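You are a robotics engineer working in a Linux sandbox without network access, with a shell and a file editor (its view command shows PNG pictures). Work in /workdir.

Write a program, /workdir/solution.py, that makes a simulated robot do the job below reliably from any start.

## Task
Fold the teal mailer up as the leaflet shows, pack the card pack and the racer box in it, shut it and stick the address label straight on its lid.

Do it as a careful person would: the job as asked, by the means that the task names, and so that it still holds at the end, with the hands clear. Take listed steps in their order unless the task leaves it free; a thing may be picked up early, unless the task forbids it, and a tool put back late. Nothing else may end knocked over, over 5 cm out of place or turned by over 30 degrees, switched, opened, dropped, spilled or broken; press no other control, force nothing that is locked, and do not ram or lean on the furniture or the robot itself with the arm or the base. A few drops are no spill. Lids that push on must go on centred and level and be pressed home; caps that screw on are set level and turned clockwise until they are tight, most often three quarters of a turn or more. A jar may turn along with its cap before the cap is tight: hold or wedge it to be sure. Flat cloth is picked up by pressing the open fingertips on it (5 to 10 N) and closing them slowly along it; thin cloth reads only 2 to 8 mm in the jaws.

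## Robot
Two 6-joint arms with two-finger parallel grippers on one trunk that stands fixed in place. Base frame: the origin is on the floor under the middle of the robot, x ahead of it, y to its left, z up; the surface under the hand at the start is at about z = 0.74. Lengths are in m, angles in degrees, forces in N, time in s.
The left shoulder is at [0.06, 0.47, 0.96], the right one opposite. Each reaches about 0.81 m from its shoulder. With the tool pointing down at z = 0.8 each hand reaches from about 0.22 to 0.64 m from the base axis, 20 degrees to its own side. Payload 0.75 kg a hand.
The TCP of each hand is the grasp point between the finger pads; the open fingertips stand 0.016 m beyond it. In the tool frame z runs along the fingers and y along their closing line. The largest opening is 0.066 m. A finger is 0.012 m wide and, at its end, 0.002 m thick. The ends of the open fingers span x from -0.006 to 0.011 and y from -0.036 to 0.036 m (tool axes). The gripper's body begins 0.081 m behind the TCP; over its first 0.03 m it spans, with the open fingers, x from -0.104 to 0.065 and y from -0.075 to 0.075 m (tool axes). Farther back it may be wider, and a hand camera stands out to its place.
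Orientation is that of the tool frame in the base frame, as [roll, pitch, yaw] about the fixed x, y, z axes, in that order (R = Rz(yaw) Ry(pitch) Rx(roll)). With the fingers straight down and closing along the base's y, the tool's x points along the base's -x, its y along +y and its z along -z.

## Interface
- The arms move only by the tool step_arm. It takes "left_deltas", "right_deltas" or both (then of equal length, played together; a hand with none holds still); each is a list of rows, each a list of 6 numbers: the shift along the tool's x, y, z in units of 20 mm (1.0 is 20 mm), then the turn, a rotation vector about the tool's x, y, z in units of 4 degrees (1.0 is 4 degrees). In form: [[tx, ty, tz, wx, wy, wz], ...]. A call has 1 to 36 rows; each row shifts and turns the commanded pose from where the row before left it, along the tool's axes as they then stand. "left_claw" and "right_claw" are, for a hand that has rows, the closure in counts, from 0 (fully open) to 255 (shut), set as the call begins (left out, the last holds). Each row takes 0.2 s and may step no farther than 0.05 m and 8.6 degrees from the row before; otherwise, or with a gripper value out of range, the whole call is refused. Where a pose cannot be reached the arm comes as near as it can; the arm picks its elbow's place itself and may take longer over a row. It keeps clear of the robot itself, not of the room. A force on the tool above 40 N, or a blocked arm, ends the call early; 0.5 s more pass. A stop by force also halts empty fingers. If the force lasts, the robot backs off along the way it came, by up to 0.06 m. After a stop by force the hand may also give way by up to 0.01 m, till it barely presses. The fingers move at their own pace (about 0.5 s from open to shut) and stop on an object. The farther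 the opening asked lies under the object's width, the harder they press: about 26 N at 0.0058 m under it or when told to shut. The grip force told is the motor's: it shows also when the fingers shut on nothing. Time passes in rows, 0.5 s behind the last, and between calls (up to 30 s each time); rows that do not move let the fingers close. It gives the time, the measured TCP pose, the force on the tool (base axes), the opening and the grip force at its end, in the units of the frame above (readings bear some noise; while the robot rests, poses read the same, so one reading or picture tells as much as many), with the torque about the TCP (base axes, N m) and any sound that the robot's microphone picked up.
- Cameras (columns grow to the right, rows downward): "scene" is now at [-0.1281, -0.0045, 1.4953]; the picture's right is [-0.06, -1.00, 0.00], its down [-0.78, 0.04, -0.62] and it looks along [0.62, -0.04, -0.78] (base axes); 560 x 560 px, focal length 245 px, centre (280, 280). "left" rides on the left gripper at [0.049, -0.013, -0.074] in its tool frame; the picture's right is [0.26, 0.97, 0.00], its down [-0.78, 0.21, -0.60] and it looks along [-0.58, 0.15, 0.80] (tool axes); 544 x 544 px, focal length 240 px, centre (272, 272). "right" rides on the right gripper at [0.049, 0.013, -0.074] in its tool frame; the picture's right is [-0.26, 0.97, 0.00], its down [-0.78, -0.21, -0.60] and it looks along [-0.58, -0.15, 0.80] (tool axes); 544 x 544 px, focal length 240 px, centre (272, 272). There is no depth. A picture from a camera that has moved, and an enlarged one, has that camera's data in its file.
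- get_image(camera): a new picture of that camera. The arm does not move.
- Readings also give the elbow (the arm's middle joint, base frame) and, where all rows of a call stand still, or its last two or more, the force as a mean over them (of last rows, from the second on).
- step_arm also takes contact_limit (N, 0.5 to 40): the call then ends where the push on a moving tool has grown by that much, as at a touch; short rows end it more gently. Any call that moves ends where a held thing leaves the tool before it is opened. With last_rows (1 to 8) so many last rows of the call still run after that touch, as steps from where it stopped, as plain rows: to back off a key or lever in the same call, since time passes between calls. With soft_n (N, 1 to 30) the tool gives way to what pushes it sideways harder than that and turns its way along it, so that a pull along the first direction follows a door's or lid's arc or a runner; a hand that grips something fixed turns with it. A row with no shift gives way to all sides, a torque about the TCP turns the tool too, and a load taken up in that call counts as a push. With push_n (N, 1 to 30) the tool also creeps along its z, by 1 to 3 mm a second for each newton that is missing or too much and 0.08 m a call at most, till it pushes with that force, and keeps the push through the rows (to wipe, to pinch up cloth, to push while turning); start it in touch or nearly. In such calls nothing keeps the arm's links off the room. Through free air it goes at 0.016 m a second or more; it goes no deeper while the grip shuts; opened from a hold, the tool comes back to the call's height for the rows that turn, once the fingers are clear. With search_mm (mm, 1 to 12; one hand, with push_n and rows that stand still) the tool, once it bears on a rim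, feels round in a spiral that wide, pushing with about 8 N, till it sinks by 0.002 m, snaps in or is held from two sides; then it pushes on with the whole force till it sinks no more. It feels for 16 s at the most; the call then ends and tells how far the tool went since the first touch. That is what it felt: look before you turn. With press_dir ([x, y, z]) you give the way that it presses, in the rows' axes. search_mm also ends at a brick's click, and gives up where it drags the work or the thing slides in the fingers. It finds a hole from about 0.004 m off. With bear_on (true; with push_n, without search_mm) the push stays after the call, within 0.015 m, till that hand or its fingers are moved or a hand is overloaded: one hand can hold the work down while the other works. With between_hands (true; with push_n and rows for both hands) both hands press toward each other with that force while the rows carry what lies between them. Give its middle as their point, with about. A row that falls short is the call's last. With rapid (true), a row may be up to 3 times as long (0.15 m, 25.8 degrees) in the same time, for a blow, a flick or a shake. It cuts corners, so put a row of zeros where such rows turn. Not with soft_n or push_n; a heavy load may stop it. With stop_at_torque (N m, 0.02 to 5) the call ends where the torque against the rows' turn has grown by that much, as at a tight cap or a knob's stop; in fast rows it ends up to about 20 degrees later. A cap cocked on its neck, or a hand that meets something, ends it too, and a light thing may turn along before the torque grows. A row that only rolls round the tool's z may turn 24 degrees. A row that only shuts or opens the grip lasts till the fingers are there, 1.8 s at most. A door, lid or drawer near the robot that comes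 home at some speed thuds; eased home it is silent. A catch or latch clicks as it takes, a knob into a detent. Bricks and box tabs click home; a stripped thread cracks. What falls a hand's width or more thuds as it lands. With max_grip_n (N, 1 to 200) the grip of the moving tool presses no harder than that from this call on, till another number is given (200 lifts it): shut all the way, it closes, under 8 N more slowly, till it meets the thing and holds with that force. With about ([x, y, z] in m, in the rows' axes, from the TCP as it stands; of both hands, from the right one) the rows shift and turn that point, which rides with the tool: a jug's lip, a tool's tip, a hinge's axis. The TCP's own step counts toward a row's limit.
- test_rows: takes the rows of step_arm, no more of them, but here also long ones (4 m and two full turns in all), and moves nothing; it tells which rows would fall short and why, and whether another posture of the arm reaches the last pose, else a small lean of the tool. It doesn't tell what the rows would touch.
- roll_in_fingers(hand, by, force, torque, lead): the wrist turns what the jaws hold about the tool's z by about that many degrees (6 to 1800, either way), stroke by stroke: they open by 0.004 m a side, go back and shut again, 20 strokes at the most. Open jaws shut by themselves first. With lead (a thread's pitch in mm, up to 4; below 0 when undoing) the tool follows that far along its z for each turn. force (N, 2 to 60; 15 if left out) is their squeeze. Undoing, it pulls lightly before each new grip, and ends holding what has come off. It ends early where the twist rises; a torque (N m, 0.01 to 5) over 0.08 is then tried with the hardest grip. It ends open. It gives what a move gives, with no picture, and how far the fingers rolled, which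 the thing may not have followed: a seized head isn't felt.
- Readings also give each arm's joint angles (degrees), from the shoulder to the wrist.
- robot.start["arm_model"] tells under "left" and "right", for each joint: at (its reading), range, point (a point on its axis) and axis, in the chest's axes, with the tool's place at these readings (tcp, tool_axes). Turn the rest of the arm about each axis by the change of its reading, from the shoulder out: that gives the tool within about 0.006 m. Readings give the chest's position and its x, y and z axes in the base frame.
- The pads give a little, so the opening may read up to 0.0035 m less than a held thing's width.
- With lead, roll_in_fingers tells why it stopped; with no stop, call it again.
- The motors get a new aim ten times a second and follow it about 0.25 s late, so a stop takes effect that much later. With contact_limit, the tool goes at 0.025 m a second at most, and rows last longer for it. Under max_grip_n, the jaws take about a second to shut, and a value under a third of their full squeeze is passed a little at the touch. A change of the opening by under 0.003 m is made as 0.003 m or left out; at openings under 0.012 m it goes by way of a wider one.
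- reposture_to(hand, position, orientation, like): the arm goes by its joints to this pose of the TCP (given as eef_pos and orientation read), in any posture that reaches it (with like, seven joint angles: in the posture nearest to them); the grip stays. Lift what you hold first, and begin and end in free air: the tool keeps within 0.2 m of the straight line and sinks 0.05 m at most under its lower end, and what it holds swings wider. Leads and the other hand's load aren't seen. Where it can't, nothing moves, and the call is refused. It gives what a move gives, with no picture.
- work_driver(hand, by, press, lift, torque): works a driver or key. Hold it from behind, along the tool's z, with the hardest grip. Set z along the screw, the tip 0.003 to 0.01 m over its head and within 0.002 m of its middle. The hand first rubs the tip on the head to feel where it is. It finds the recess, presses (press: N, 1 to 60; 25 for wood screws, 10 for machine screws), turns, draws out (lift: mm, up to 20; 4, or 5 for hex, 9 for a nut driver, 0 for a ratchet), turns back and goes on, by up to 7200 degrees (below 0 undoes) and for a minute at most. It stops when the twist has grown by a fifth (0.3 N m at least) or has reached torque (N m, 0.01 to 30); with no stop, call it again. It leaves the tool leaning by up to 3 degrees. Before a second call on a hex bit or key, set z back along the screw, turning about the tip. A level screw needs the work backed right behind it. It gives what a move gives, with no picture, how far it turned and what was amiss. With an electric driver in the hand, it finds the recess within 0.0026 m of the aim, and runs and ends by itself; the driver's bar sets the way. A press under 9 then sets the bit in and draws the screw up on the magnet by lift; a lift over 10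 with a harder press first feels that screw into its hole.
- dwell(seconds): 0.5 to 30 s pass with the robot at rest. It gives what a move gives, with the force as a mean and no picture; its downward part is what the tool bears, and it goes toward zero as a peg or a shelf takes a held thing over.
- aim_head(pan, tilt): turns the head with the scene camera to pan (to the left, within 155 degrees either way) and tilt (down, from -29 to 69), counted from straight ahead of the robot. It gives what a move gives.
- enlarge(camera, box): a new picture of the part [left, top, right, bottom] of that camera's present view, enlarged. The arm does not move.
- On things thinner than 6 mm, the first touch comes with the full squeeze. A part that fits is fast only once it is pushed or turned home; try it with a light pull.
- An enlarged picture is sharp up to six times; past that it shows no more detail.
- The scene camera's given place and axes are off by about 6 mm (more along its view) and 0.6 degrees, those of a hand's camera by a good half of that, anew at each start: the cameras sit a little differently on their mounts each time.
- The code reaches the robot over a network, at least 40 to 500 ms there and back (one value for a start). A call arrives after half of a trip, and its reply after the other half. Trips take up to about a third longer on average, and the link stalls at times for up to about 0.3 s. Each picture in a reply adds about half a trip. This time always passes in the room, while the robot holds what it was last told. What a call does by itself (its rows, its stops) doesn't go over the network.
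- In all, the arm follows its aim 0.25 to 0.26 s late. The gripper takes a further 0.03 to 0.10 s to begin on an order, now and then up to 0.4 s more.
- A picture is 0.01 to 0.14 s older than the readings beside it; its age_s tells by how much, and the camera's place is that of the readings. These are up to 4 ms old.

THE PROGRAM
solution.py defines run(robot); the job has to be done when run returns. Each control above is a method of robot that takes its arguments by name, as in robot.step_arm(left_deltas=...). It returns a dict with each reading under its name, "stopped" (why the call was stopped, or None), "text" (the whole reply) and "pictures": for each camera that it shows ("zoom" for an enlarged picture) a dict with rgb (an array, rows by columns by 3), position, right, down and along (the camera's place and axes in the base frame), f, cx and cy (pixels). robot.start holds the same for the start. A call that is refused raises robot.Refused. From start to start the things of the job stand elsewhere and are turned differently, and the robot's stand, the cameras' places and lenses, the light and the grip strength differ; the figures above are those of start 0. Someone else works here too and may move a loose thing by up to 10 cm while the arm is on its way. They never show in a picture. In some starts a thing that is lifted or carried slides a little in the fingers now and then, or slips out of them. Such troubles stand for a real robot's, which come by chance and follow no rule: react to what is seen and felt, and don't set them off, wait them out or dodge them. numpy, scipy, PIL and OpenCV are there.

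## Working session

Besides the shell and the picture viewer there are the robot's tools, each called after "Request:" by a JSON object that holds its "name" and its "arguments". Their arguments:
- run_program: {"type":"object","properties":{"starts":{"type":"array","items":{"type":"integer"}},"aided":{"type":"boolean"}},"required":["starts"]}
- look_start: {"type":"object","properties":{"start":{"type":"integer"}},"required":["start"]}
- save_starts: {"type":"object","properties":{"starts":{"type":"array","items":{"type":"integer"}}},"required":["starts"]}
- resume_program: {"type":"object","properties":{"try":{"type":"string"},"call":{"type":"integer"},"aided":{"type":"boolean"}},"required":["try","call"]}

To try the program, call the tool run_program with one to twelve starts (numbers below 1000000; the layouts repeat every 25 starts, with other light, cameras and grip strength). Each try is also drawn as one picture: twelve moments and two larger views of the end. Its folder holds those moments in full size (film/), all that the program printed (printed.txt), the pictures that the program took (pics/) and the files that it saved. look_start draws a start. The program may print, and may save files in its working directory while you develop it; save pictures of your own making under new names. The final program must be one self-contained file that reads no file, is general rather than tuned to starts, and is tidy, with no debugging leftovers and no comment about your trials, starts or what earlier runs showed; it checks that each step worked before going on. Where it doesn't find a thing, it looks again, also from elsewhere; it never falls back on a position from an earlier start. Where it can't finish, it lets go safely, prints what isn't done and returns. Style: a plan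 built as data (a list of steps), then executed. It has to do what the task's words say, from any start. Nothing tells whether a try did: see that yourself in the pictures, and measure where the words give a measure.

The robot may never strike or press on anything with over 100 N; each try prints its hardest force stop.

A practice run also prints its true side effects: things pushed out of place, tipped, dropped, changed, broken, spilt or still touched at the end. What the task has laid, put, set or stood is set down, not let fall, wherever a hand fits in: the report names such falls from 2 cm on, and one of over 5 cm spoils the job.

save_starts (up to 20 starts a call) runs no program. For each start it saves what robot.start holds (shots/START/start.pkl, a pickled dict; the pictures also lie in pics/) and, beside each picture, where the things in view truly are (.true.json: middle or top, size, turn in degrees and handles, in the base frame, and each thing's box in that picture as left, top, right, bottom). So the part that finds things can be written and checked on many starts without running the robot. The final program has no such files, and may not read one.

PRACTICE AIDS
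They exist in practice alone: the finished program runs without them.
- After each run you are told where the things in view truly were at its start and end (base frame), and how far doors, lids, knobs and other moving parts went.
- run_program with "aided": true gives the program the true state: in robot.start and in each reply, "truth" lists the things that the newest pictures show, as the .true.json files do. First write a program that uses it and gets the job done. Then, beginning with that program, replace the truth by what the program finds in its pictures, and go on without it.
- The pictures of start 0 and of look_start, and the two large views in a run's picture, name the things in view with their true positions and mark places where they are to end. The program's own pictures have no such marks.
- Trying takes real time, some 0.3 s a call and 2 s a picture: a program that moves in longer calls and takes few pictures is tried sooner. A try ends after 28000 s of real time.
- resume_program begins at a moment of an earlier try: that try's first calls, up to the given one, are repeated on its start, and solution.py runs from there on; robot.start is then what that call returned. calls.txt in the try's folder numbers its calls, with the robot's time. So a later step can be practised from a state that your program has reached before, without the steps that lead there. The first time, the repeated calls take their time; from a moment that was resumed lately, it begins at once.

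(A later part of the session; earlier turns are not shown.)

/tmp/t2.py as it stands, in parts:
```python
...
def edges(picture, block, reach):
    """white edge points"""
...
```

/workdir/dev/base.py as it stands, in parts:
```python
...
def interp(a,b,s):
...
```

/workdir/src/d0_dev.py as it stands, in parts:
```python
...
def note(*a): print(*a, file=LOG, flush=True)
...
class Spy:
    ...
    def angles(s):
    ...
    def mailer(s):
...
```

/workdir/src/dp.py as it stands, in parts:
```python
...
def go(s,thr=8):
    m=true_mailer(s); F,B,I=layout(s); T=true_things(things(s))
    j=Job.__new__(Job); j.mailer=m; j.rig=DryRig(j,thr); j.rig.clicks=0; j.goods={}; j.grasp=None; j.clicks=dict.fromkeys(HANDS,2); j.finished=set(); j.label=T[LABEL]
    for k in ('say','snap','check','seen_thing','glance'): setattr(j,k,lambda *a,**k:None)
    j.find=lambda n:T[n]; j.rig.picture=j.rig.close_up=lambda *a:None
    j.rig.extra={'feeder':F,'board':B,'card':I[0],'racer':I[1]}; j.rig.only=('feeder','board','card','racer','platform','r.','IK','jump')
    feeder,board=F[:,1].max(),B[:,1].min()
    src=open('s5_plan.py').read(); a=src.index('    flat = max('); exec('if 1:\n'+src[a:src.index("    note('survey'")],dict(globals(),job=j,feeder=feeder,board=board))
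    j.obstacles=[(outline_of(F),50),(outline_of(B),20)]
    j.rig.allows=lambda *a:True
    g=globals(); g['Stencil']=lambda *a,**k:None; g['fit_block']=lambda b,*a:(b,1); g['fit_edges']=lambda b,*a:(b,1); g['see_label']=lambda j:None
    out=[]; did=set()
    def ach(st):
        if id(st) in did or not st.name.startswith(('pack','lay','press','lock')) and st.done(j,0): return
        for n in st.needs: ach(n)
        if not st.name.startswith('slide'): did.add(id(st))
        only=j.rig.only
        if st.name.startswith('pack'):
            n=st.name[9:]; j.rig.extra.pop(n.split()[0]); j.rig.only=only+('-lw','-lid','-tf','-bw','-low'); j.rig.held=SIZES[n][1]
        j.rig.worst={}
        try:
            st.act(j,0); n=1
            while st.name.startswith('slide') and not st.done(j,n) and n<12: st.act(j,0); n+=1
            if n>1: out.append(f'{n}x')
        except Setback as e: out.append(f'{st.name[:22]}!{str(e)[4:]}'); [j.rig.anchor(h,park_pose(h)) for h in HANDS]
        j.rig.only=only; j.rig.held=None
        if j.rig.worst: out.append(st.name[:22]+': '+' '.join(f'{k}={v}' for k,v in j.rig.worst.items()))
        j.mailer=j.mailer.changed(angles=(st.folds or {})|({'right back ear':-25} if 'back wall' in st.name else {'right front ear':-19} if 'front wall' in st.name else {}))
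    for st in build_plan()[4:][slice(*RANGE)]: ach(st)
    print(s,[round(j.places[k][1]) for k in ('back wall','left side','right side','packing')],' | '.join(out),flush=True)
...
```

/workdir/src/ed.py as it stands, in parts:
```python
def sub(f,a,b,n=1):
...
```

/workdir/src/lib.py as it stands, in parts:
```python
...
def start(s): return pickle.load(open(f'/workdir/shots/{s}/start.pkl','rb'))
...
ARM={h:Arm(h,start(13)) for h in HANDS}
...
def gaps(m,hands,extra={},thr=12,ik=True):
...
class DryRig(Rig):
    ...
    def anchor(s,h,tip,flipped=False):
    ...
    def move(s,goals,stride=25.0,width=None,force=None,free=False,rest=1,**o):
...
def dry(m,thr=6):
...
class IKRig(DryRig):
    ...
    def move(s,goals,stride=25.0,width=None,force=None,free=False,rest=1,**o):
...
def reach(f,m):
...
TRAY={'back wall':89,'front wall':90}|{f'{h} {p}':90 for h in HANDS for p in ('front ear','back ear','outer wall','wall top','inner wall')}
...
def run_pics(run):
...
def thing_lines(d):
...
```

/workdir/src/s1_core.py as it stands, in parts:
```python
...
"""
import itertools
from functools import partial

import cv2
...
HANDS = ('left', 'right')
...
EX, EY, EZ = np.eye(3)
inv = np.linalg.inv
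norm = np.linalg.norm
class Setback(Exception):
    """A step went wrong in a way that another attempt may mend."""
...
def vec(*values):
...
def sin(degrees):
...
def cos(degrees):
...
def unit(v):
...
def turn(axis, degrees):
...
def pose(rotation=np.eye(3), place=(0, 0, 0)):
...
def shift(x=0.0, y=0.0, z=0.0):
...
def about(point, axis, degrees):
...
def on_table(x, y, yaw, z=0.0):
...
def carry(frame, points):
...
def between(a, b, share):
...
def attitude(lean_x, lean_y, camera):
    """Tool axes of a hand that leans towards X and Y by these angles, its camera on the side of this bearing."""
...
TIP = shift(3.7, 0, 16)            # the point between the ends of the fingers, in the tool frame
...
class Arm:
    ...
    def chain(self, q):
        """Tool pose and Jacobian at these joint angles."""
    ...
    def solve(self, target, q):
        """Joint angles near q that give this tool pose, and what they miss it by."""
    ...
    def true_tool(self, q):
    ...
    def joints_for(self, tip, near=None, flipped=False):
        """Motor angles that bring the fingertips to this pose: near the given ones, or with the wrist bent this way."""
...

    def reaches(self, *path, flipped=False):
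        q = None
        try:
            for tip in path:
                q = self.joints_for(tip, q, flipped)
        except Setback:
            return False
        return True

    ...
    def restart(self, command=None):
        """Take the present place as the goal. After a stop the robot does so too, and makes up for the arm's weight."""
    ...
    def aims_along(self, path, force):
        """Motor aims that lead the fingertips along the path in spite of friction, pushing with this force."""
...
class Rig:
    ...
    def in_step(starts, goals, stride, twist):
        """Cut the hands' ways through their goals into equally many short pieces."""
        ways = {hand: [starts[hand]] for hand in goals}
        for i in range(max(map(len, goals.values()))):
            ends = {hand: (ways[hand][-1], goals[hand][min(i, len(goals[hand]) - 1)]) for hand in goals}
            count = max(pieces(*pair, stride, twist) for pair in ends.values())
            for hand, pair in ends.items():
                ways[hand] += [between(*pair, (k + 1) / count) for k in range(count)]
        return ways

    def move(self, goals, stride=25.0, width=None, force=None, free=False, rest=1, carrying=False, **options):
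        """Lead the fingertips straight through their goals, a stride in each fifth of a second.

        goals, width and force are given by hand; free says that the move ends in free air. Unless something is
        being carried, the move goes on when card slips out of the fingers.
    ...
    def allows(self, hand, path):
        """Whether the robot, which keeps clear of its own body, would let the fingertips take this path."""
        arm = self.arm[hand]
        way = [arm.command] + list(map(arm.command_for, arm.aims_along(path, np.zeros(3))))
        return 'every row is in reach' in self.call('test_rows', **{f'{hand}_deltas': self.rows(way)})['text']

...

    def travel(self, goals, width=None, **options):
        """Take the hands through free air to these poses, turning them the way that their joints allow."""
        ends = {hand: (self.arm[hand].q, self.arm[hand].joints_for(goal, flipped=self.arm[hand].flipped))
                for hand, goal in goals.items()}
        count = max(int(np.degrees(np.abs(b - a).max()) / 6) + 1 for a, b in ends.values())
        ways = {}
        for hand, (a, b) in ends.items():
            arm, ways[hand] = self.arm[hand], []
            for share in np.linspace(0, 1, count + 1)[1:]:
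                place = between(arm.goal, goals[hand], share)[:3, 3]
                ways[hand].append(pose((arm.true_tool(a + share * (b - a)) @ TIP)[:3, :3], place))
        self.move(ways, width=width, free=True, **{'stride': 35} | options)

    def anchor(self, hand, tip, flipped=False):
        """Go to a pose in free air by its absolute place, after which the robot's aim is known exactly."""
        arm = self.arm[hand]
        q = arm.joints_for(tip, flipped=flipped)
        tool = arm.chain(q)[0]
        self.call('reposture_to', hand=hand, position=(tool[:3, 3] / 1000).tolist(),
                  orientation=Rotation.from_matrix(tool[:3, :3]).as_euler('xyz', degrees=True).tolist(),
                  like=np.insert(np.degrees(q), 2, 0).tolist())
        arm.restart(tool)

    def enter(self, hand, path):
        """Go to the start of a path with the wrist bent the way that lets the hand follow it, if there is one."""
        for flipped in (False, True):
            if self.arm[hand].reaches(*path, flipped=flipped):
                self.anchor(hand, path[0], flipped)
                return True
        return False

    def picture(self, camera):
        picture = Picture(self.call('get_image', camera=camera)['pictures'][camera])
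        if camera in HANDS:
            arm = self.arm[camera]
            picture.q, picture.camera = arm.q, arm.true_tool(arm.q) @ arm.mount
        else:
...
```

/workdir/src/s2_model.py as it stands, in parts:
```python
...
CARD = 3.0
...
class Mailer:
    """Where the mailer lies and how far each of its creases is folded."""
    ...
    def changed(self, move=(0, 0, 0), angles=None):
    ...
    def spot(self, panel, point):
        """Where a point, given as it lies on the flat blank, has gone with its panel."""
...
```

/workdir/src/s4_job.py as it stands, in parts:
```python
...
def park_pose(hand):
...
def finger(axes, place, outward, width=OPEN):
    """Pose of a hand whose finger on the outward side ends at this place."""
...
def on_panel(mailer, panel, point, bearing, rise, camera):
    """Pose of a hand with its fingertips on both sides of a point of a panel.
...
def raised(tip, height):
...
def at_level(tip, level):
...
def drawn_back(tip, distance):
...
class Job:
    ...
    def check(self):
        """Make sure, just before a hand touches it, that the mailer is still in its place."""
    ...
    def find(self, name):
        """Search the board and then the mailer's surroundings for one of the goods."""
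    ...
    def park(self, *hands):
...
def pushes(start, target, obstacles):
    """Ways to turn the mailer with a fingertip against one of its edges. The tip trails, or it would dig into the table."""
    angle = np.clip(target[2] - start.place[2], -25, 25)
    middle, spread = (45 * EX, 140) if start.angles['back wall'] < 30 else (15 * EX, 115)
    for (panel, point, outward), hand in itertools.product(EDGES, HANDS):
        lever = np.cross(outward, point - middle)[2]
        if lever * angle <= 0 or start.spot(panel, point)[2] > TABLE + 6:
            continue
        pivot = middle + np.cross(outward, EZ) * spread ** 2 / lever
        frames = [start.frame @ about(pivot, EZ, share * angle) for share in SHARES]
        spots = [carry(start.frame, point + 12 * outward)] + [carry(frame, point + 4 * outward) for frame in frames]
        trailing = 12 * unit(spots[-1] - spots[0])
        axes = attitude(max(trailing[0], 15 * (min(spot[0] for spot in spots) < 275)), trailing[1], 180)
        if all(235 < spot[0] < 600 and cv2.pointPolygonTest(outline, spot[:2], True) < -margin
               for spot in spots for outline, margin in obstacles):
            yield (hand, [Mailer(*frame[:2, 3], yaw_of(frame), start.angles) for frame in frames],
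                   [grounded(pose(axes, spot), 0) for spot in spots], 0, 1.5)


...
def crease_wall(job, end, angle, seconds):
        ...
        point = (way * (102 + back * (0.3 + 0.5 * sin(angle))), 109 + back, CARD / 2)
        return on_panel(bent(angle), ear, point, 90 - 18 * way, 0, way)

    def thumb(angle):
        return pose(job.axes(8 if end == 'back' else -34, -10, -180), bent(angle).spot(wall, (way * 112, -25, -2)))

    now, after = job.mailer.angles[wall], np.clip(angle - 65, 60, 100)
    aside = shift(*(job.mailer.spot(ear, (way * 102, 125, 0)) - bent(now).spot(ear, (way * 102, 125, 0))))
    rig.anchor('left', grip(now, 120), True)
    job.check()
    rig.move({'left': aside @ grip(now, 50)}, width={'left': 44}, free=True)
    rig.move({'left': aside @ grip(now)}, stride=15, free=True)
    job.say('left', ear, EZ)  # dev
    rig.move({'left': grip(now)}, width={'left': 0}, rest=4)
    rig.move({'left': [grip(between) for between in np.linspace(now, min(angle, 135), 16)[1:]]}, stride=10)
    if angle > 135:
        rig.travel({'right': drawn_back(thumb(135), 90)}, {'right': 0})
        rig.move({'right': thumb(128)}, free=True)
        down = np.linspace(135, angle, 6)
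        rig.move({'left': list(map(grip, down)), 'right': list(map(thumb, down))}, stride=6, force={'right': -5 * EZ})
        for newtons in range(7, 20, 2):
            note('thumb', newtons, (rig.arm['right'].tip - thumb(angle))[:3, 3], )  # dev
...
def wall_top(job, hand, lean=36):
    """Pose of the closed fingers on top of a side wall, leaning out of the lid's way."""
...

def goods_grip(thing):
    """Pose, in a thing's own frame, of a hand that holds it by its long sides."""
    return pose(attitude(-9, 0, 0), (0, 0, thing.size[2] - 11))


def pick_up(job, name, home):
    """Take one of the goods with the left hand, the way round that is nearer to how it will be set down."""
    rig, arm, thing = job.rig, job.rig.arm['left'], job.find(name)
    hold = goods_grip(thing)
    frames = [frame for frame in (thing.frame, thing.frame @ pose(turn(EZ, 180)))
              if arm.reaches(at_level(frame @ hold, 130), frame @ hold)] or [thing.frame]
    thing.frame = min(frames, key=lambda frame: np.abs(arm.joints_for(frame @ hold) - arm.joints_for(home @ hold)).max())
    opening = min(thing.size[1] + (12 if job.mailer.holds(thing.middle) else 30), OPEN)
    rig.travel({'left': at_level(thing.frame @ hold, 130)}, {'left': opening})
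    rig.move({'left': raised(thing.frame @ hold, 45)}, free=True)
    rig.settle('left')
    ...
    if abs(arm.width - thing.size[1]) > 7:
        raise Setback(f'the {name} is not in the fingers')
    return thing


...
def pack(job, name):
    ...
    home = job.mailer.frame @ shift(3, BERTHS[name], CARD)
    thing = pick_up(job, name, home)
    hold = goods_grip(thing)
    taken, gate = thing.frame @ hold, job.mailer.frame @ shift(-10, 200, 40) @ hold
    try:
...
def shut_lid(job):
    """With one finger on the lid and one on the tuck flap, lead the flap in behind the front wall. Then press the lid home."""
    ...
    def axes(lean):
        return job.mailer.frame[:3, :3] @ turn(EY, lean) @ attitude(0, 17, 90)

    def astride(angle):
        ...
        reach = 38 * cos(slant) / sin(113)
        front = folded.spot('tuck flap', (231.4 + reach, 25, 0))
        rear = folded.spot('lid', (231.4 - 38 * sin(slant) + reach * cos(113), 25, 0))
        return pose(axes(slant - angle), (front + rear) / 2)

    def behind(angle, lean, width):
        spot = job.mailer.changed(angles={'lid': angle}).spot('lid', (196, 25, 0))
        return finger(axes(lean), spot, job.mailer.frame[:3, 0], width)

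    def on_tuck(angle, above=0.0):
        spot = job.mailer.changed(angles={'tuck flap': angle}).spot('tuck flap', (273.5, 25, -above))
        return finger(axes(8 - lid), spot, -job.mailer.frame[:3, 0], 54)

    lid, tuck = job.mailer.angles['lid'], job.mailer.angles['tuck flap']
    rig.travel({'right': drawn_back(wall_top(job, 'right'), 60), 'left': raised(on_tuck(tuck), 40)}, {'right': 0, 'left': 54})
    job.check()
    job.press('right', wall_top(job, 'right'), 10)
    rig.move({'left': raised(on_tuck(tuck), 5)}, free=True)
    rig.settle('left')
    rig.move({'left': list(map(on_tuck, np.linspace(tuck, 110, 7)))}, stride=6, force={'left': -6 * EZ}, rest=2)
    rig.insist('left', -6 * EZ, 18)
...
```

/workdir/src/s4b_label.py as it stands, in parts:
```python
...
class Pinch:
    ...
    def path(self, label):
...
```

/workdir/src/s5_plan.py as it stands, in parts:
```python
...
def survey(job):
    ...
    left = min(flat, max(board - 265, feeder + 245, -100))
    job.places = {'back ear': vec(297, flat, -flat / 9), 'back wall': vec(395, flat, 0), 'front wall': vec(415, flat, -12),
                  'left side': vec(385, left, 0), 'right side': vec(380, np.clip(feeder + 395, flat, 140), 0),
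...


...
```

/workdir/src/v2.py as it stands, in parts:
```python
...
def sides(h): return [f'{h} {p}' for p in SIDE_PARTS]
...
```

```bash
cd /workdir/src; cat mk.py | head -30; cat > p1.py <<'E'
@guarded
def run(job):
    rig=job.rig; arm=rig.arm['left']; job.park(*HANDS)
    def ok(path):
        try: return rig.allows('left',path)
        except Setback: return None
    for lean in (-9,):
      for way in (0,180):
        for yaw in (-40,0,40):
            line=[]
            for y in (300,380,450,520):
                t=None
                for x in (200,225,250,275,300,330):
                    tip=on_table(x,y,yaw+way,9)@pose(attitude(lean,0,0),(0,0,7))
                    try: q=arm.joints_for(at_level(tip,130))
                    except Setback: continue
                    ways=[pose((arm.true_tool(arm.q+s*(q-arm.q))@TIP)[:3,:3],between(arm.goal,at_level(tip,130),s)[:3,3]) for s in np.linspace(0,1,9)[1:]]
                    if ok(ways+[raised(tip,45),tip]): t=x; break
                line.append(t)
            note('pick',lean,way,yaw,line)
    def grip(m,angle,back=0.0,way=-1,b=18):
        bend = np.interp(angle, (0, 20, 35, 45, 60, 75, 110, 130, 145, 165), (45, 40, 29, 22, 11, 0, -3, -14, -30, -48))
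        point = (way * (102 + back * (0.3 + 0.5 * sin(angle))), 109 + back, CARD / 2)
        return on_panel(m.changed(angles={'front wall': angle, 'left front ear': bend}), 'left front ear', point, 90 - b * way, 0, way)
    rig.anchor('left',grip(Mailer(420,0,-12),0,120),True)
    for yaw in (-6,-9,-12,-16,-20):
        line=[]
        for y in (-90,-45,0):
            t=None
            for x in range(385,450,5):
                m=Mailer(x,y,yaw)
                if ok([grip(m,0,120),grip(m,0,50)]+[grip(m,a) for a in np.linspace(0,160,17)]+[grip(m,93),grip(m,93,50),raised(grip(m,93,100),60)]): t=x; break
            line.append(t)
        note('front',yaw,line)
    job.park('left')
E
python3 mk.py p1.py; ls /workdir/runs | tail -3; ls /workdir/v | head -30
```

```text
#!/usr/bin/env python3
# mk.py [extra code or file] [run call]  -> solution.py
import sys,glob,base64,pickle,py_compile,os
os.chdir('/workdir/src')
s=''.join(open(f).read() for f in sorted(glob.glob('s[0-9]*.py')))+open('d0_dev.py').read()
if len(sys.argv)>2:
    d=sorted(glob.glob(f'/workdir/runs/{sys.argv[2]}*'))[0]; b=open(f'{d}/ck_{sys.argv[3]}.pkl','rb').read()
    s+=f"import base64\nCK=base64.b64decode({base64.b64encode(b)!r})\n"; print('resume',os.path.basename(d),'call',pickle.loads(b)[1])
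else: s+="CK=None\n"
x=sys.argv[1] if len(sys.argv)>1 else ''
open('/workdir/solution.py','w').write(s+(open(x).read() if x.endswith('.py') else x+'\n')); py_compile.compile('/workdir/solution.py',doraise=True); print('built')
built
085_start37
085_start39
085_start41
a.png
b.png
cam13.pkl
m0.png
m1.png
```

Request:
{"name": "run_program", "arguments": {"starts": [27], "aided": true}}

```text
start 27: the program ran to its end; ended at 36 s after 144 calls; force stops 0; side effects: none; picture: runs/086_start27/film.png
truly, at the start (base frame, m): teal mailer middle [0.329, 0.009, 0.741], turned -93.0 degrees; card pack middle [0.295, 0.363, 0.758], turned -115.0 degrees; teal mailer inside top [0.333, 0.009, 0.743], turned -93.0 degrees; racer box middle [0.41, 0.303, 0.76], turned -122.0 degrees; address label middle [0.252, -0.374, 0.815], turned -86.0 degrees; order board middle [0.357, 0.331, 0.744], turned -118.0 degrees; teal mailer left inner wall middle [0.338, 0.206, 0.741], turned to 0.0 degrees (shut 90.0, open 0.0); teal mailer right front ear middle [0.236, -0.102, 0.741], turned to -0.0 degrees (shut 90.0, open 0.0); teal mailer right outer wall middle [0.323, -0.117, 0.741], turned to -0.0 degrees (shut 90.0, open 0.0); teal mailer front wall middle [0.24, 0.013, 0.741], turned to 0.0 degrees (shut 90.0, open 0.0); teal mailer right wall top middle [0.321, -0.153, 0.741], turned to 0.0 degrees (shut 90.0, open 0.0); teal mailer left wall top middle [0.336, 0.171, 0.741], turned to 0.0 degrees (shut 90.0, open 0.0); teal mailer right inner wall middle [0.32, -0.188, 0.741], turned to 0.0 degrees (shut 90.0, open 0.0); teal mailer left back ear middle [0.421, 0.12, 0.741], turned to 0.0 degrees (shut 90.0, open 0.0); teal mailer right back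 ear middle [0.411, -0.11, 0.741], turned to 0.0 degrees (shut 90.0, open 0.0); teal mailer left outer wall middle [0.334, 0.135, 0.741], turned to -0.0 degrees (shut 90.0, open 0.0)
truly, at the end (base frame, m): teal mailer middle [0.329, 0.009, 0.741], turned -93.0 degrees; card pack middle [0.295, 0.363, 0.758], turned -115.0 degrees; teal mailer inside top [0.333, 0.009, 0.743], turned -93.0 degrees; racer box middle [0.41, 0.303, 0.76], turned -122.0 degrees; address label middle [0.252, -0.374, 0.815], turned -86.0 degrees; label feeder middle [0.294, -0.371, 0.777], turned -86.0 degrees; order board middle [0.357, 0.331, 0.744], turned -118.0 degrees; teal mailer left inner wall middle [0.338, 0.206, 0.741], turned to 0.0 degrees (shut 90.0, open 0.0); teal mailer right inner wall middle [0.32, -0.188, 0.741], turned to 0.0 degrees (shut 90.0, open 0.0); teal mailer left wall top middle [0.336, 0.171, 0.741], turned to 0.0 degrees (shut 90.0, open 0.0); teal mailer right wall top middle [0.321, -0.153, 0.741], turned to 0.0 degrees (shut 90.0, open 0.0); teal mailer left outer wall middle [0.334, 0.135, 0.741], turned to -0.0 degrees (shut 90.0, open 0.0); teal mailer left back ear middle [0.421, 0.12, 0.741], turned to 0.0 degrees (shut 90.0, open 0.0); teal mailer right outer wall middle [0.323, -0.117, 0.741], turned to -0.0 degrees (shut 90.0, open 0.0); teal mailer right back ear middle [0.411, -0.11, 0.741], turned to 0.0 degrees (shut 90.0, open 0.0); teal mailer left front ear middle [0.246, 0.128, 0.741], turned to -0.0 degrees (shut 90.0, open 0.0)
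truly, parts that move: teal mailer left inner wall turns from 90 (shut) to 0 (open) degrees: 0 at the start, 0 to 0 on the way, 0 at the end; teal mailer right front ear turns from 90 (shut) to 0 (open) degrees: -0 at the start, -0 to -0 on the way, -0 at the end; teal mailer right outer wall turns from 90 (shut) to 0 (open) degrees: -0 at the start, -0 to -0 on the way, -0 at the end; teal mailer front wall turns from 90 (shut) to 0 (open) degrees: 0 at the start, 0 to 0 on the way, 0 at the end; teal mailer right wall top turns from 90 (shut) to 0 (open) degrees: 0 at the start, 0 to 0 on the way, 0 at the end; teal mailer left wall top turns from 90 (shut) to 0 (open) degrees: 0 at the start, 0 to 0 on the way, 0 at the end; teal mailer right inner wall turns from 90 (shut) to 0 (open) degrees: 0 at the start, 0 to 0 on the way, 0 at the end; teal mailer left back ear turns from 90 (shut) to 0 (open) degrees: 0 at the start, 0 to 0 on the way, 0 at the end
```

```bash
cd /workdir/src; grep -E "^pick|^front" ../runs/086_start27/log.txt; grep NOTE ../runs/086_start27/log.txt | grep -v "every row" | cut -c1-220 | sed -n '1,3p;20,22p' ; grep -v "^NOTE" ../runs/086_start27/log.txt | tail -5; ls /workdir/v | tr '\n' ' '
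```

```text
pick -9 0 -40 [300, 300, 300, 275]
pick -9 0 0 [225, 300, None, 330]
pick -9 0 40 [250, 250, 275, 300]
pick -9 180 -40 [250, 250, 225, 250]
pick -9 180 0 [200, 200, 225, 225]
pick -9 180 40 [250, 225, 250, 250]
front -6 [420, 420, 420]
front -9 [410, 410, 410]
front -12 [395, 395, 395]
front -16 [385, 385, 385]
front -20 [385, 385, 385]
NOTE 6 left hand would fall short : row 9, 10 (row 9: the arm would meet the robot's body; short by 0.036 m and 0.0 degrees; no clear posture reaches the last pose from here)
NOTE 7 left hand would fall short : row 9, 10 (row 9: the arm would meet the robot's body; short by 0.006 m and 0.0 degrees; no clear posture reaches the last pose from here; it does with the tool turned by [-2.0, 30.0, 
NOTE 9 left hand would fall short : row 9, 10 (row 9: the arm would meet the robot's body; short by 0.061 m and 0.0 degrees; no clear posture reaches the last pose from here)
NOTE 31 left hand would fall short : row 9, 10 (row 9: the arm would meet the robot's body; short by 0.061 m and 0.0 degrees; no clear posture reaches the last pose from here)
NOTE 32 left hand would fall short : row 9, 10 (row 9: the arm would meet the robot's body; short by 0.037 m and 0.0 degrees; no clear posture reaches the last pose from here; it does with the tool turned by [21.0, 21.0,
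NOTE 33 left hand would fall short : row 9, 10 (row 9: the arm would meet the robot's body; short by 0.007 m and 0.0 degrees; no clear posture reaches the last pose from here; it does with the tool turned by [0.0, 15.0, 
front -6 [420, 420, 420]
front -9 [410, 410, 410]
front -12 [395, 395, 395]
front -16 [385, 385, 385]
front -20 [385, 385, 385]
a.png b.png cam13.pkl m0.png m1.png 
```

```bash
cd /workdir/src; sed -n 157,175p lib.py; cat ed.py; PYTHONPATH=. python3 - <<'E'
from ed import *
sub('s1_core.py','''    def reaches(self, *path, flipped=False):''','''    def halfway(self, q):
        """The posture between the present one and q in which the tool is on its straight way."""
        middle, place = (self.q + q) / 2, (self.chain(self.q)[0] + self.chain(q)[0])[:3, 3] / 2
        for _ in range(20):
            frame, jacobian = self.chain(middle)
            middle[:3] += 0.3 * np.linalg.solve(jacobian[:3, :3], place - frame[:3, 3])
        return middle

    def reaches(self, *path, flipped=False):''')
sub('s1_core.py','''        """Whether the robot, which keeps clear of its own body, would let the fingertips take this path."""
        arm = self.arm[hand]
        way = [arm.command] + list(map(arm.command_for, arm.aims_along(path, np.zeros(3))))
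''','''        """Whether the robot, which keeps clear of its own body, would let the hand travel to this path and along it."""
        arm = self.arm[hand]
        if not arm.reaches(*path, flipped=arm.flipped):
            return False
        aims = arm.aims_along(self.routes({hand: path[0]}, 20)[hand] + path[1:], np.zeros(3))
        way = [arm.command, *map(arm.command_for, aims)]
''')
sub('s1_core.py','''    def travel(self, goals, width=None, **options):
        """Take the hands through free air to these poses, turning them the way that their joints allow."""
''','''    def routes(self, goals, twist):
        """Straight ways to these poses on which the hands turn as their joints allow, by so many degrees a step."""
''')
sub('s1_core.py','''max()) / 6) + 1 for a, b in ends.values())''','''max()) / twist) + 1 for a, b in ends.values())''')
sub('s1_core.py','''        self.move(ways, width=width, free=True, **{'stride': 35} | options)
''','''        return ways

    def travel(self, goals, width=None, **options):
        """Take the hands through free air to these poses."""
        self.move(self.routes(goals, 6), width=width, free=True, **{'stride': 35} | options)
''')
sub('s1_core.py','''    def anchor(self, hand, tip, flipped=False):
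        """Go to a pose in free air by its absolute place, after which the robot's aim is known exactly."""
        arm = self.arm[hand]
        q = arm.joints_for(tip, flipped=flipped)
        tool = arm.chain(q)[0]
''','''    def reposture(self, hand, q):
        arm = self.arm[hand]
        tool = arm.chain(q)[0]
''')
sub('s1_core.py','''        arm.restart(tool)

''','''        arm.restart(tool)

    def anchor(self, hand, tip, flipped=False):
        """Go to a pose in free air by its absolute place, after which the robot's aim is known exactly.

        A wrist that bends over to its other side would swing the hand far out, so that is done in two halves.
        """
        arm = self.arm[hand]
        q = arm.joints_for(tip, flipped=flipped)
        if flipped != arm.flipped:
            with suppress(Setback):
                self.reposture(hand, arm.halfway(q))
        self.reposture(hand, q)

''')
sub('s1_core.py','''import itertools
from functools''','''import itertools
from contextlib import suppress
from functools''')
sub('s5_plan.py',"vec(415, flat, -12)","vec(426, flat, -15)")
sub('s4_job.py','''    rig.anchor('left', grip(now, 120), True)
    job.check()
''','''    rig.anchor('left', grip(now, 120), True)
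    if not rig.allows('left', [grip(now, 50), grip(now), grip(now + 20)]):
        job.places[wall] = job.mailer.place + (15, 0, 3 * way)
        raise Setback(f'the {wall} lies too near the robot')
    job.check()
''')
sub('s4_job.py','''def goods_grip(thing):
    """Pose, in a thing's own frame, of a hand that holds it by its long sides."""
    return pose(attitude(-9, 0, 0), (0, 0, thing.size[2] - 11))


def pick_up(job, name, home):
    """Take one of the goods with the left hand, the way round that is nearer to how it will be set down."""
    rig, arm, thing = job.rig, job.rig.arm['left'], job.find(name)
    hold = goods_grip(thing)
    frames = [frame for frame in (thing.frame, thing.frame @ pose(turn(EZ, 180)))
              if arm.reaches(at_level(frame @ hold, 130), frame @ hold)] or [thing.frame]
    thing.frame = min(frames, key=lambda frame: np.abs(arm.joints_for(frame @ hold) - arm.joints_for(home @ hold)).max())
''','''def choose_hold(job, thing, home):
    """A thing's frame, the way round that the hand turns least on its way home, and the hand's pose in that frame."""
    arm = job.rig.arm['left']
    for along in (0, -20):
        hold = pose(attitude(-9, 0, 0), (along, 0, thing.size[2] - 11))
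        frames = [frame for frame in (thing.frame, thing.frame @ pose(turn(EZ, 180))) if arm.reaches(frame @ hold)]
        for frame in sorted(frames, key=lambda frame: np.abs(arm.joints_for(frame @ hold) - arm.joints_for(home @ hold)).max()):
            if job.rig.allows('left', [at_level(frame @ hold, 130), frame @ hold, shift(-8, 0, -5) @ frame @ hold]):
                return frame, hold
    raise Setback('the goods are out of reach')


def pick_up(job, name, home):
    """Take one of the goods by its long sides with the left hand. Returns it and the hand's pose in its frame."""
    rig, arm, thing = job.rig, job.rig.arm['left'], job.find(name)
    thing.frame, hold = choose_hold(job, thing, home)
''')
sub('s4_job.py','''        raise Setback(f'the {name} is not in the fingers')
    return thing
''','''        raise Setback(f'the {name} is not in the fingers')
    return thing, hold
''')
sub('s4_job.py','''    thing = pick_up(job, name, home)
    hold = goods_grip(thing)
''','''    thing, hold = pick_up(job, name, home)
''')
E
cat > t1.py <<'E'
from lib import *
def st(a,q0,q1):
    P=np.array([a.chain(q0+s*(q1-q0))[0][:3,3] for s in np.linspace(0,1,21)]); u=unit(P[-1]-P[0]); d=P-P[0]; t=np.clip(d@u,0,norm(P[-1]-P[0]))
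    return 'stray %.0f sink %.0f'%(norm(d-t[:,None]*u,axis=1).max(),(min(P[0,2],P[-1,2])-P[:,2].min()))
for h,q0,q1 in (('right',[16,-3,115,26,62,6],[38,31,80,-119,-54,5]),('left',None,[17,37,90,-129,-71,164]),('left',None,[7,25,123,-95,-68,66]),('left',None,[-4,9,127,-107,-81,44])):
    a=ARM[h]; a.q=a.joints_for(park_pose(h)) if q0 is None else np.radians(q0); q1=np.radians(q1); m=a.halfway(q1)
    print(np.degrees(a.q).round(),np.degrees(m).round(),a.chain(m)[0][:3,3].round(),a.chain(m)[0][:3,2].round(2),st(a,a.q,m),st(a,m,q1))
E
python3 t1.py
```

```text
import re
def thing_lines(d):
    ck=None
    for l in open(d+'/log.txt'):
        if l.startswith('== '): ck=int(l.split()[1]); k=0
        m=re.match(r'  thing (\d+) (\w+) +\[(.*?)\] (-?\d+) err \[(.*?)\] (\S+)(.*)',l)
        if m: yield ck,int(m[1]),m[2],vec(*m[3].split()),float(m[4]),vec(*m[5].split()),float(m[6]),m[7].strip()
def sub(f,a,b,n=1):
    s=open(f).read(); assert s.count(a)>=1,(f,a); open(f,'w').write(s.replace(a,b) if n==0 else s.replace(a,b,n))
def cut(f,a,b,new):
    s=open(f).read(); i=s.index(a); j=s.index(b,i) if b else len(s); open(f,'w').write(s[:i]+new+s[j:])
[ 16.  -3. 115.  26.  62.   6.] [ 44.  -0. 125. -46.   4.   6.] [ 397. -154.  966.] [ 0.6   0.52 -0.61] stray 53 sink 24 stray 55 sink 0
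[ 16.  -3. 113.  27.  65.   5.] [ 31.  -1. 136. -51.  -3.  85.] [410. 248. 912.] [ 0.6  -0.42 -0.68] stray 74 sink 0 stray 85 sink 0
[ 16.  -3. 113.  27.  65.   5.] [ 31.  -8. 141. -34.  -2.  36.] [387. 270. 928.] [ 0.63 -0.4  -0.66] stray 56 sink 2 stray 53 sink 0
[ 16.  -3. 113.  27.  65.   5.] [ 26. -21. 149. -40.  -8.  25.] [370. 300. 972.] [ 0.72 -0.45 -0.52] stray 65 sink 24 stray 59 sink 0
```

```bash
cd /workdir/src; PYTHONPATH=. python3 - <<'E'
from ed import *
sub('s4_job.py','''    if not rig.allows('left', [grip(now, 50), grip(now), grip(now + 20)]):
        job.places[wall] = job.mailer.place + (15, 0, 3 * way)
''','''    if end == 'front' and not rig.allows('left', [grip(now, 50), grip(now), grip(now + 20)]):
        job.places[wall] = job.mailer.place + (15, 0, -3)
''')
E
cat > t1.py <<'E'
from lib import *
for bw in (0,60,88):
  for place,dy in (((410,-30,0),-13),((410,-30,-28),13),((395,0,12),-12),((395,0,-12),12)):
    m=Mailer(*place,{'back wall':bw})
    for hand,stages,way,w,n in pushes(m,vec(*place)+(0,0,dy),[]):
        g={}
        for mm,t in zip([m]+stages,way):
            for k,v in gaps(mm,{hand:(t,0)},thr=25,ik=False).items():
                if k[2]!='f': g[k]=min(g.get(k,99),v)
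        if g or 0: print(bw,place,hand,carry(inv(m.frame),way[1][:3,3]).round(),ARM[hand].reaches(*way),g)
E
python3 t1.py
```

```text
60 (410, -30, 0) left [  56. -205.    0.] False {'l.rail-rw': 21}
60 (410, -30, 0) right [  56. -205.    0.] True {'r.rail-rw': 21}
60 (410, -30, -28) left [ 56. 205.   0.] False {'l.rail-lw': 18}
60 (410, -30, -28) right [ 56. 205.   0.] False {'r.rail-lw': 18}
60 (395, 0, 12) left [  56. -205.    0.] False {'l.rail-rw': 12}
60 (395, 0, 12) right [  56. -205.    0.] True {'r.rail-rw': 12}
60 (395, 0, -12) left [ 56. 205.   0.] True {'l.rail-lw': 12}
60 (395, 0, -12) right [ 56. 205.   0.] False {'r.rail-lw': 12}
88 (410, -30, 0) left [  56. -205.    0.] False {'l.rail-rw': 0}
88 (410, -30, 0) right [  56. -205.    0.] True {'r.rail-rw': 0}
88 (410, -30, -28) left [ 56. 205.   0.] False {'l.rail-lw': 0}
88 (410, -30, -28) right [ 56. 205.   0.] False {'r.rail-lw': 0}
88 (410, -30, -28) left [-85. 146.   0.] True {'l.d405-lw': 23}
88 (410, -30, -28) right [-85. 146.   0.] False {'r.d405-lw': 23}
88 (410, -30, -28) left [ -56. -205.    1.] False {'l.d405-rbe': 24, 'l.d405-rw': 0}
88 (410, -30, -28) right [ -56. -205.    1.] True {'r.d405-rbe': 24, 'r.d405-rw': 0}
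88 (395, 0, 12) left [  56. -205.    0.] False {'l.rail-rw': 0}
88 (395, 0, 12) right [  56. -205.    0.] True {'r.rail-rw': 0}
88 (395, 0, 12) left [ -85. -146.    0.] False {'l.d405-rw': 23}
88 (395, 0, 12) right [ -85. -146.    0.] True {'r.d405-rw': 23}
88 (395, 0, -12) left [ 56. 205.   0.] True {'l.rail-lw': 0}
88 (395, 0, -12) right [ 56. 205.   0.] False {'r.rail-lw': 0}
88 (395, 0, -12) left [-85. 146.   0.] True {'l.d405-lw': 23}
88 (395, 0, -12) right [-85. 146.   0.] False {'r.d405-lw': 23}
```

```bash
cd /workdir/src; PYTHONPATH=. python3 - <<'E'
from ed import *
sub('s4_job.py','''    """Ways to turn the mailer with a fingertip against one of its edges. The tip trails, or it would dig into the table."""
    angle = np.clip(target[2] - start.place[2], -25, 25)
    middle, spread = (45 * EX, 140) if start.angles['back wall'] < 30 else (15 * EX, 115)
''','''    """Ways to turn the mailer with a fingertip against one of its edges.

    The tip trails, or it would dig into the table, and the hand leans away from the lid once that stands up.
    """
    angle, raised_lid = np.clip(target[2] - start.place[2], -25, 25), start.angles['back wall'] > 30
    middle, spread = (15 * EX, 115) if raised_lid else (45 * EX, 140)
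''')
sub('s4_job.py','''        trailing = 12 * unit(spots[-1] - spots[0])
        axes = attitude(max(trailing[0], 15 * (min(spot[0] for spot in spots) < 275)), trailing[1], 180)
''','''        lean = 12 * unit(spots[-1] - spots[0]) + raised_lid * abs(outward[0]) * 18 * np.sign(point[1]) * start.frame[:3, 1]
        axes = attitude(max(lean[0], 15 * (min(spot[0] for spot in spots) < 275)), lean[1], 180)
''')
E
sed -i 's/thr=25/thr=40/' t1.py; python3 t1.py
```

```text
60 (410, -30, -28) left [ -56. -205.    2.] False {'l.d405-rw': 36}
60 (410, -30, -28) right [ -56. -205.    2.] True {'r.d405-rw': 36}
88 (410, -30, 0) left [  56. -205.    0.] False {'l.rail-rw': 23}
88 (410, -30, 0) right [  56. -205.    0.] True {'r.rail-rw': 23}
88 (410, -30, 0) left [ -85. -146.    0.] False {'l.d405-lid': 33, 'l.d405-rw': 29}
88 (410, -30, 0) right [ -85. -146.    0.] True {'r.d405-lid': 33, 'r.d405-rw': 29}
88 (410, -30, -28) left [ 56. 205.   0.] True {'l.rail-lw': 27}
88 (410, -30, -28) right [ 56. 205.   0.] False {'r.rail-lw': 27}
88 (410, -30, -28) left [-85. 146.   0.] True {'l.d405-lw': 23}
88 (410, -30, -28) right [-85. 146.   0.] False {'r.d405-lw': 23}
88 (410, -30, -28) left [ -56. -205.    2.] False {'l.d405-rbe': 36, 'l.d405-rw': 22}
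88 (410, -30, -28) right [ -56. -205.    2.] True {'r.d405-rbe': 36, 'r.d405-rw': 22}
88 (395, 0, 12) left [  56. -205.    0.] False {'l.rail-rw': 28}
88 (395, 0, 12) right [  56. -205.    0.] True {'r.rail-rw': 28}
88 (395, 0, 12) left [ -85. -146.    0.] False {'l.d405-rw': 23, 'l.d405-lid': 34}
88 (395, 0, 12) right [ -85. -146.    0.] True {'r.d405-rw': 23, 'r.d405-lid': 34}
88 (395, 0, -12) left [ 56. 205.   0.] True {'l.rail-lw': 28}
88 (395, 0, -12) right [ 56. 205.   0.] False {'r.rail-lw': 28}
88 (395, 0, -12) left [-85. 146.   0.] True {'l.d405-lw': 23, 'l.d405-lid': 34}
88 (395, 0, -12) right [-85. 146.   0.] False {'r.d405-lw': 23, 'r.d405-lid': 34}
```

```bash
cd /workdir/src; cat > t1.py <<'E'
from lib import *
for lid in (6,3,0,-3,-6,-9,-13):
  out=[]
  for y,yaw in ((11,0),(20,0),(30,0),(20,4),(20,-4)):
    for x in range(440,320,-4):
        m=Mailer(x,y,yaw,TRAY|{'lid':lid,'tuck flap':55,'left wing':88,'right wing':88})
        def f(j):
            j.check=lambda:None; j.rig.insist=lambda h,p,*a:p; shut_lid(j)
        if reach(f,m)[0]!='X': break
    out.append(x)
  print(lid,out)
E
python3 t1.py; grep -h -B1 "shut the lid #0" ../runs/08[345]*/log.txt | grep ^look | grep -oE "^look [0-9]+ \[[^]]*\]| l=[-0-9/?]+" | tr '\n' ' ' | sed 's/look [0-9]*//g'
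```

```text
6 [432, 440, 440, 440, 432]
3 [416, 424, 432, 432, 412]
0 [396, 404, 412, 416, 392]
-3 [380, 388, 396, 400, 376]
-6 [364, 372, 380, 384, 360]
-9 [348, 356, 364, 372, 344]
-13 [328, 336, 344, 352, 324]
 [388.  19.   0.]  [387.  19.  -1.]  [388.  19.   1.]  [392.  19.  -1.]  [392.  12.   3.]  [394.  19.   0.]  [393.  23.  -0.]  [393.  19.  -0.]  [392.  19.  -0.]  [391.  19.  -1.]  [391.  20.  -2.]  l=-8  [391.  20.   0.] 
```

```bash
cd /workdir/src; PYTHONPATH=. python3 - <<'E'
from ed import *
sub('s4_job.py','''    def on_tuck(angle, above=0.0):
        spot = job.mailer.changed(angles={'tuck flap': angle}).spot('tuck flap', (273.5, 25, -above))
        return finger(axes(8 - lid), spot, -job.mailer.frame[:3, 0], 54)

    lid, tuck = job.mailer.angles['lid'], job.mailer.angles['tuck flap']
    rig.travel({'right': drawn_back(wall_top(job, 'right'), 60), 'left': raised(on_tuck(tuck), 40)}, {'right': 0, 'left': 54})
''','''    def on_tuck(tuck, angle):
        spot = job.mailer.changed(angles={'tuck flap': tuck, 'lid': angle}).spot('tuck flap', (273.5, 30, 0))
        return finger(axes(8 - lid), spot, -job.mailer.frame[:3, 0], 54)

    now = job.mailer.angles['tuck flap'], job.mailer.angles['lid']
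    lid, first = max(now[1], 0), on_tuck(*now)
    above = drawn_back(about(first[:3, 3], job.mailer.frame[:3, 0], -12) @ first, 48)
    rig.travel({'right': drawn_back(wall_top(job, 'right'), 60), 'left': above}, {'right': 0, 'left': 54})
''')
sub('s4_job.py','''    lid, first = max(now[1], 0), on_tuck(*now)
''','''    lid = max(now[1], 0)
    first = on_tuck(*now)
''')
sub('s4_job.py','''    rig.move({'left': raised(on_tuck(tuck), 5)}, free=True)''','''    rig.move({'left': raised(first, 5)}, free=True)''')
sub('s4_job.py','''list(map(on_tuck, np.linspace(tuck, 110, 7)))''','''[on_tuck(*angles) for angles in np.linspace(now, (110, lid), 7)]''')
sub('s4_job.py','attitude(0, 17, 90)','attitude(0, 20, 90)')
sub('s4_job.py','(231.4 + reach, 25, 0)','(231.4 + reach, 30, 0)')
sub('s4_job.py','reach * cos(113), 25, 0)','reach * cos(113), 30, 0)')
sub('s4_job.py','(196, 25, 0)','(196, 30, 0)')
E
python3 t1.py
```

```text
6 [440, 440, 440, 440, 440]
3 [440, 440, 440, 440, 440]
0 [428, 436, 440, 440, 424]
-3 [420, 428, 436, 440, 416]
-6 [412, 420, 428, 432, 408]
-9 [408, 412, 420, 424, 400]
-13 [396, 404, 408, 416, 392]
```

```bash
cd /workdir/src; cat > t2.py <<'E'
from lib import *
for lid in (0,-10):
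    m=Mailer(392,20,0,TRAY|{'lid':lid,'tuck flap':55,'left wing':88,'right wing':88})
    j=dry(m,8); j.check=lambda:None; j.rig.insist=lambda h,p,*a:p
    print('lid',lid); 
    class Stop(Exception): pass
    mv=j.rig.move
    def move(*a,**k):
        mv(*a,**k)
        if j.rig.n>=5: raise Stop
    j.rig.move=move
    try: shut_lid(j)
    except Stop: pass
E
python3 t2.py
cat > t3.py <<'E'
from lib import *
import sys
rows=[]
for d in sorted(glob.glob('/workdir/runs/08[0-5]*')):
    if not os.path.exists(d+'/log.txt'): continue
    L=list(thing_lines(d)); name=os.path.basename(d)
    try: _,P=run_pics(name)
    except Exception as e: continue
    for ck,call,what,pos,yaw,err,eyaw,more in L:
        if what=='addre' and abs(pos[2]-815)<0.5 and call in P and os.path.exists(f'{d}/ck_{ck}.pkl'):
            rows.append((name,ck,call,P[call],pos,yaw,err,eyaw,more))
pickle.dump(rows,open('/workdir/v/lab.pkl','wb'))
for r in rows: print(r[0],r[2],r[3].split('_')[-1][:-4],r[4][:2],r[5],r[6][:2],r[7],r[8][:4])
E
python3 t3.py | cut -c1-100 | awk '{printf "%s | ", $0; if (NR%2==0) print ""}' | sed -E 's/\.([] ])/\1/g; s/ +/ /g; s/_start/_/g'
```

```text
lid 0
2 r.f+-rwt=6 r.f+-riw=7 r.f--row=6 r.f--rwt=4 r.f--riw=6
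3 r.f+-row=4 r.f+-rwt=1 r.f+-riw=2 r.f--row=1 r.f--rwt=0 r.f--riw=2
4 r.f+-row=4 r.f+-rwt=1 r.f+-riw=2 r.f--row=1 r.f--rwt=0 r.f--riw=2 l.f--tf=1
5 l.f--tf=0 r.f+-row=4 r.f+-rwt=1 r.f+-riw=2 r.f--row=1 r.f--rwt=0 r.f--riw=2
lid -10
2 r.f+-rwt=6 r.f+-riw=7 r.f--row=6 r.f--rwt=4 r.f--riw=6
3 r.f+-row=4 r.f+-rwt=1 r.f+-riw=2 r.f--row=1 r.f--rwt=0 r.f--riw=2
4 r.f+-row=4 r.f+-rwt=1 r.f+-riw=2 r.f--row=1 r.f--rwt=0 r.f--riw=2 l.f--tf=0
5 l.f--tf=0 r.f+-row=4 r.f+-rwt=1 r.f+-riw=2 r.f--row=1 r.f--rwt=0 r.f--riw=2 l.f+-lid=0 l.f+-tf=0
082_13 919 zoom [ 276 -348] -9.0 [ 1.6 -0.7] 0.4 | 082_13 926 right [ 274 -347] -8.0 [0.5 0.6] 0.8 0.71 | 
084_26 61 zoom [ 317 -434] -19.0 [-1.8 -0.5] -0.4 | 084_30 58 zoom [ 226 -383] -23.0 [ 2 -1] -0.5 | 
084_31 61 zoom [ 308 -503] -2.0 [ 1.3 -1.3] -0.1 | 084_33 58 zoom [ 234 -456] -1.0 [ 6.7 -0.6] 0.7 | 
084_35 59 zoom [ 355 -454] 8.0 [1.8 0.2] -0.5 | 084_35 800 zoom [ 355 -454] 8.0 [ 3.2 -1.1] -0.5 | 
084_35 807 right [ 354 -452] 9.0 [2.8 0.3] 0.3 0.65 | 084_37 59 zoom [ 234 -412] -23.0 [ 1.3 -0.6] -0.4 | 
084_44 61 zoom [ 325 -389] -15.0 [ 1.4 -1.3] -0.1 | 084_44 922 zoom [ 325 -389] -15.0 [1.7 0.3] 0.3 | 
084_44 928 right [ 325 -387] -14.0 [1.8 2.7] 1.7 0.67 | 084_47 58 zoom [ 377 -386] 22.0 [ 0.5 -1.6] -0.8 | 
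085_27 58 zoom [ 256 -374] 3.0 [ 0.6 -0.9] -1.1 | 085_28 58 zoom [ 263 -350] -11.0 [-0.3 -1.2] -0.6 | 
085_28 773 zoom [ 263 -350] -11.0 [-0.3 0.2] -0.4 | 085_28 780 right [ 263 -349] -11.0 [-1 0.8] -0.5 0.95 | 
085_29 58 zoom [ 252 -368] 6.0 [ 1.8 -0.9] -0.8 | 085_29 763 zoom [ 252 -368] 6.0 [ 1.9 -0.5] -0.6 | 
085_29 769 right [ 251 -366] 7.0 [1.5 1.2] 0.3 0.68 | 085_32 58 zoom [ 320 -369] 32.0 [ 0.7 -1.1] -0.6 | 
085_33 58 zoom [ 233 -456] -2.0 [ 5.1 -0.6] 0.0 | 085_34 58 zoom [ 365 -410] -28.0 [-0.6 -0.6] -0.3 | 
085_34 792 zoom [ 365 -410] -28.0 [-0.1 -0.4] 0.0 | 085_34 799 right [ 365 -408] -28.0 [0.4 1.1] 0.3 0.61 | 
085_37 59 zoom [ 234 -412] -23.0 [ 1.1 -0.5] -0.5 | 085_37 836 zoom [ 234 -412] -23.0 [ 1.4 -0.3] 0.1 | 
085_37 842 right [ 234 -412] -24.0 [ 1.4 -0.5] -0.3 0.94 | 085_39 58 zoom [ 253 -418] 3.0 [ 4.1 -1 ] 0.5 | 
085_41 61 zoom [ 283 -431] 27.0 [ 2.1 -1.1] 0.0 | 085_41 824 zoom [ 283 -431] 27.0 [ 3 -0.5] -0.2 | 
085_41 829 right [ 283 -430] 28.0 [2.9 0.6] 0.3 0.65 | 
```

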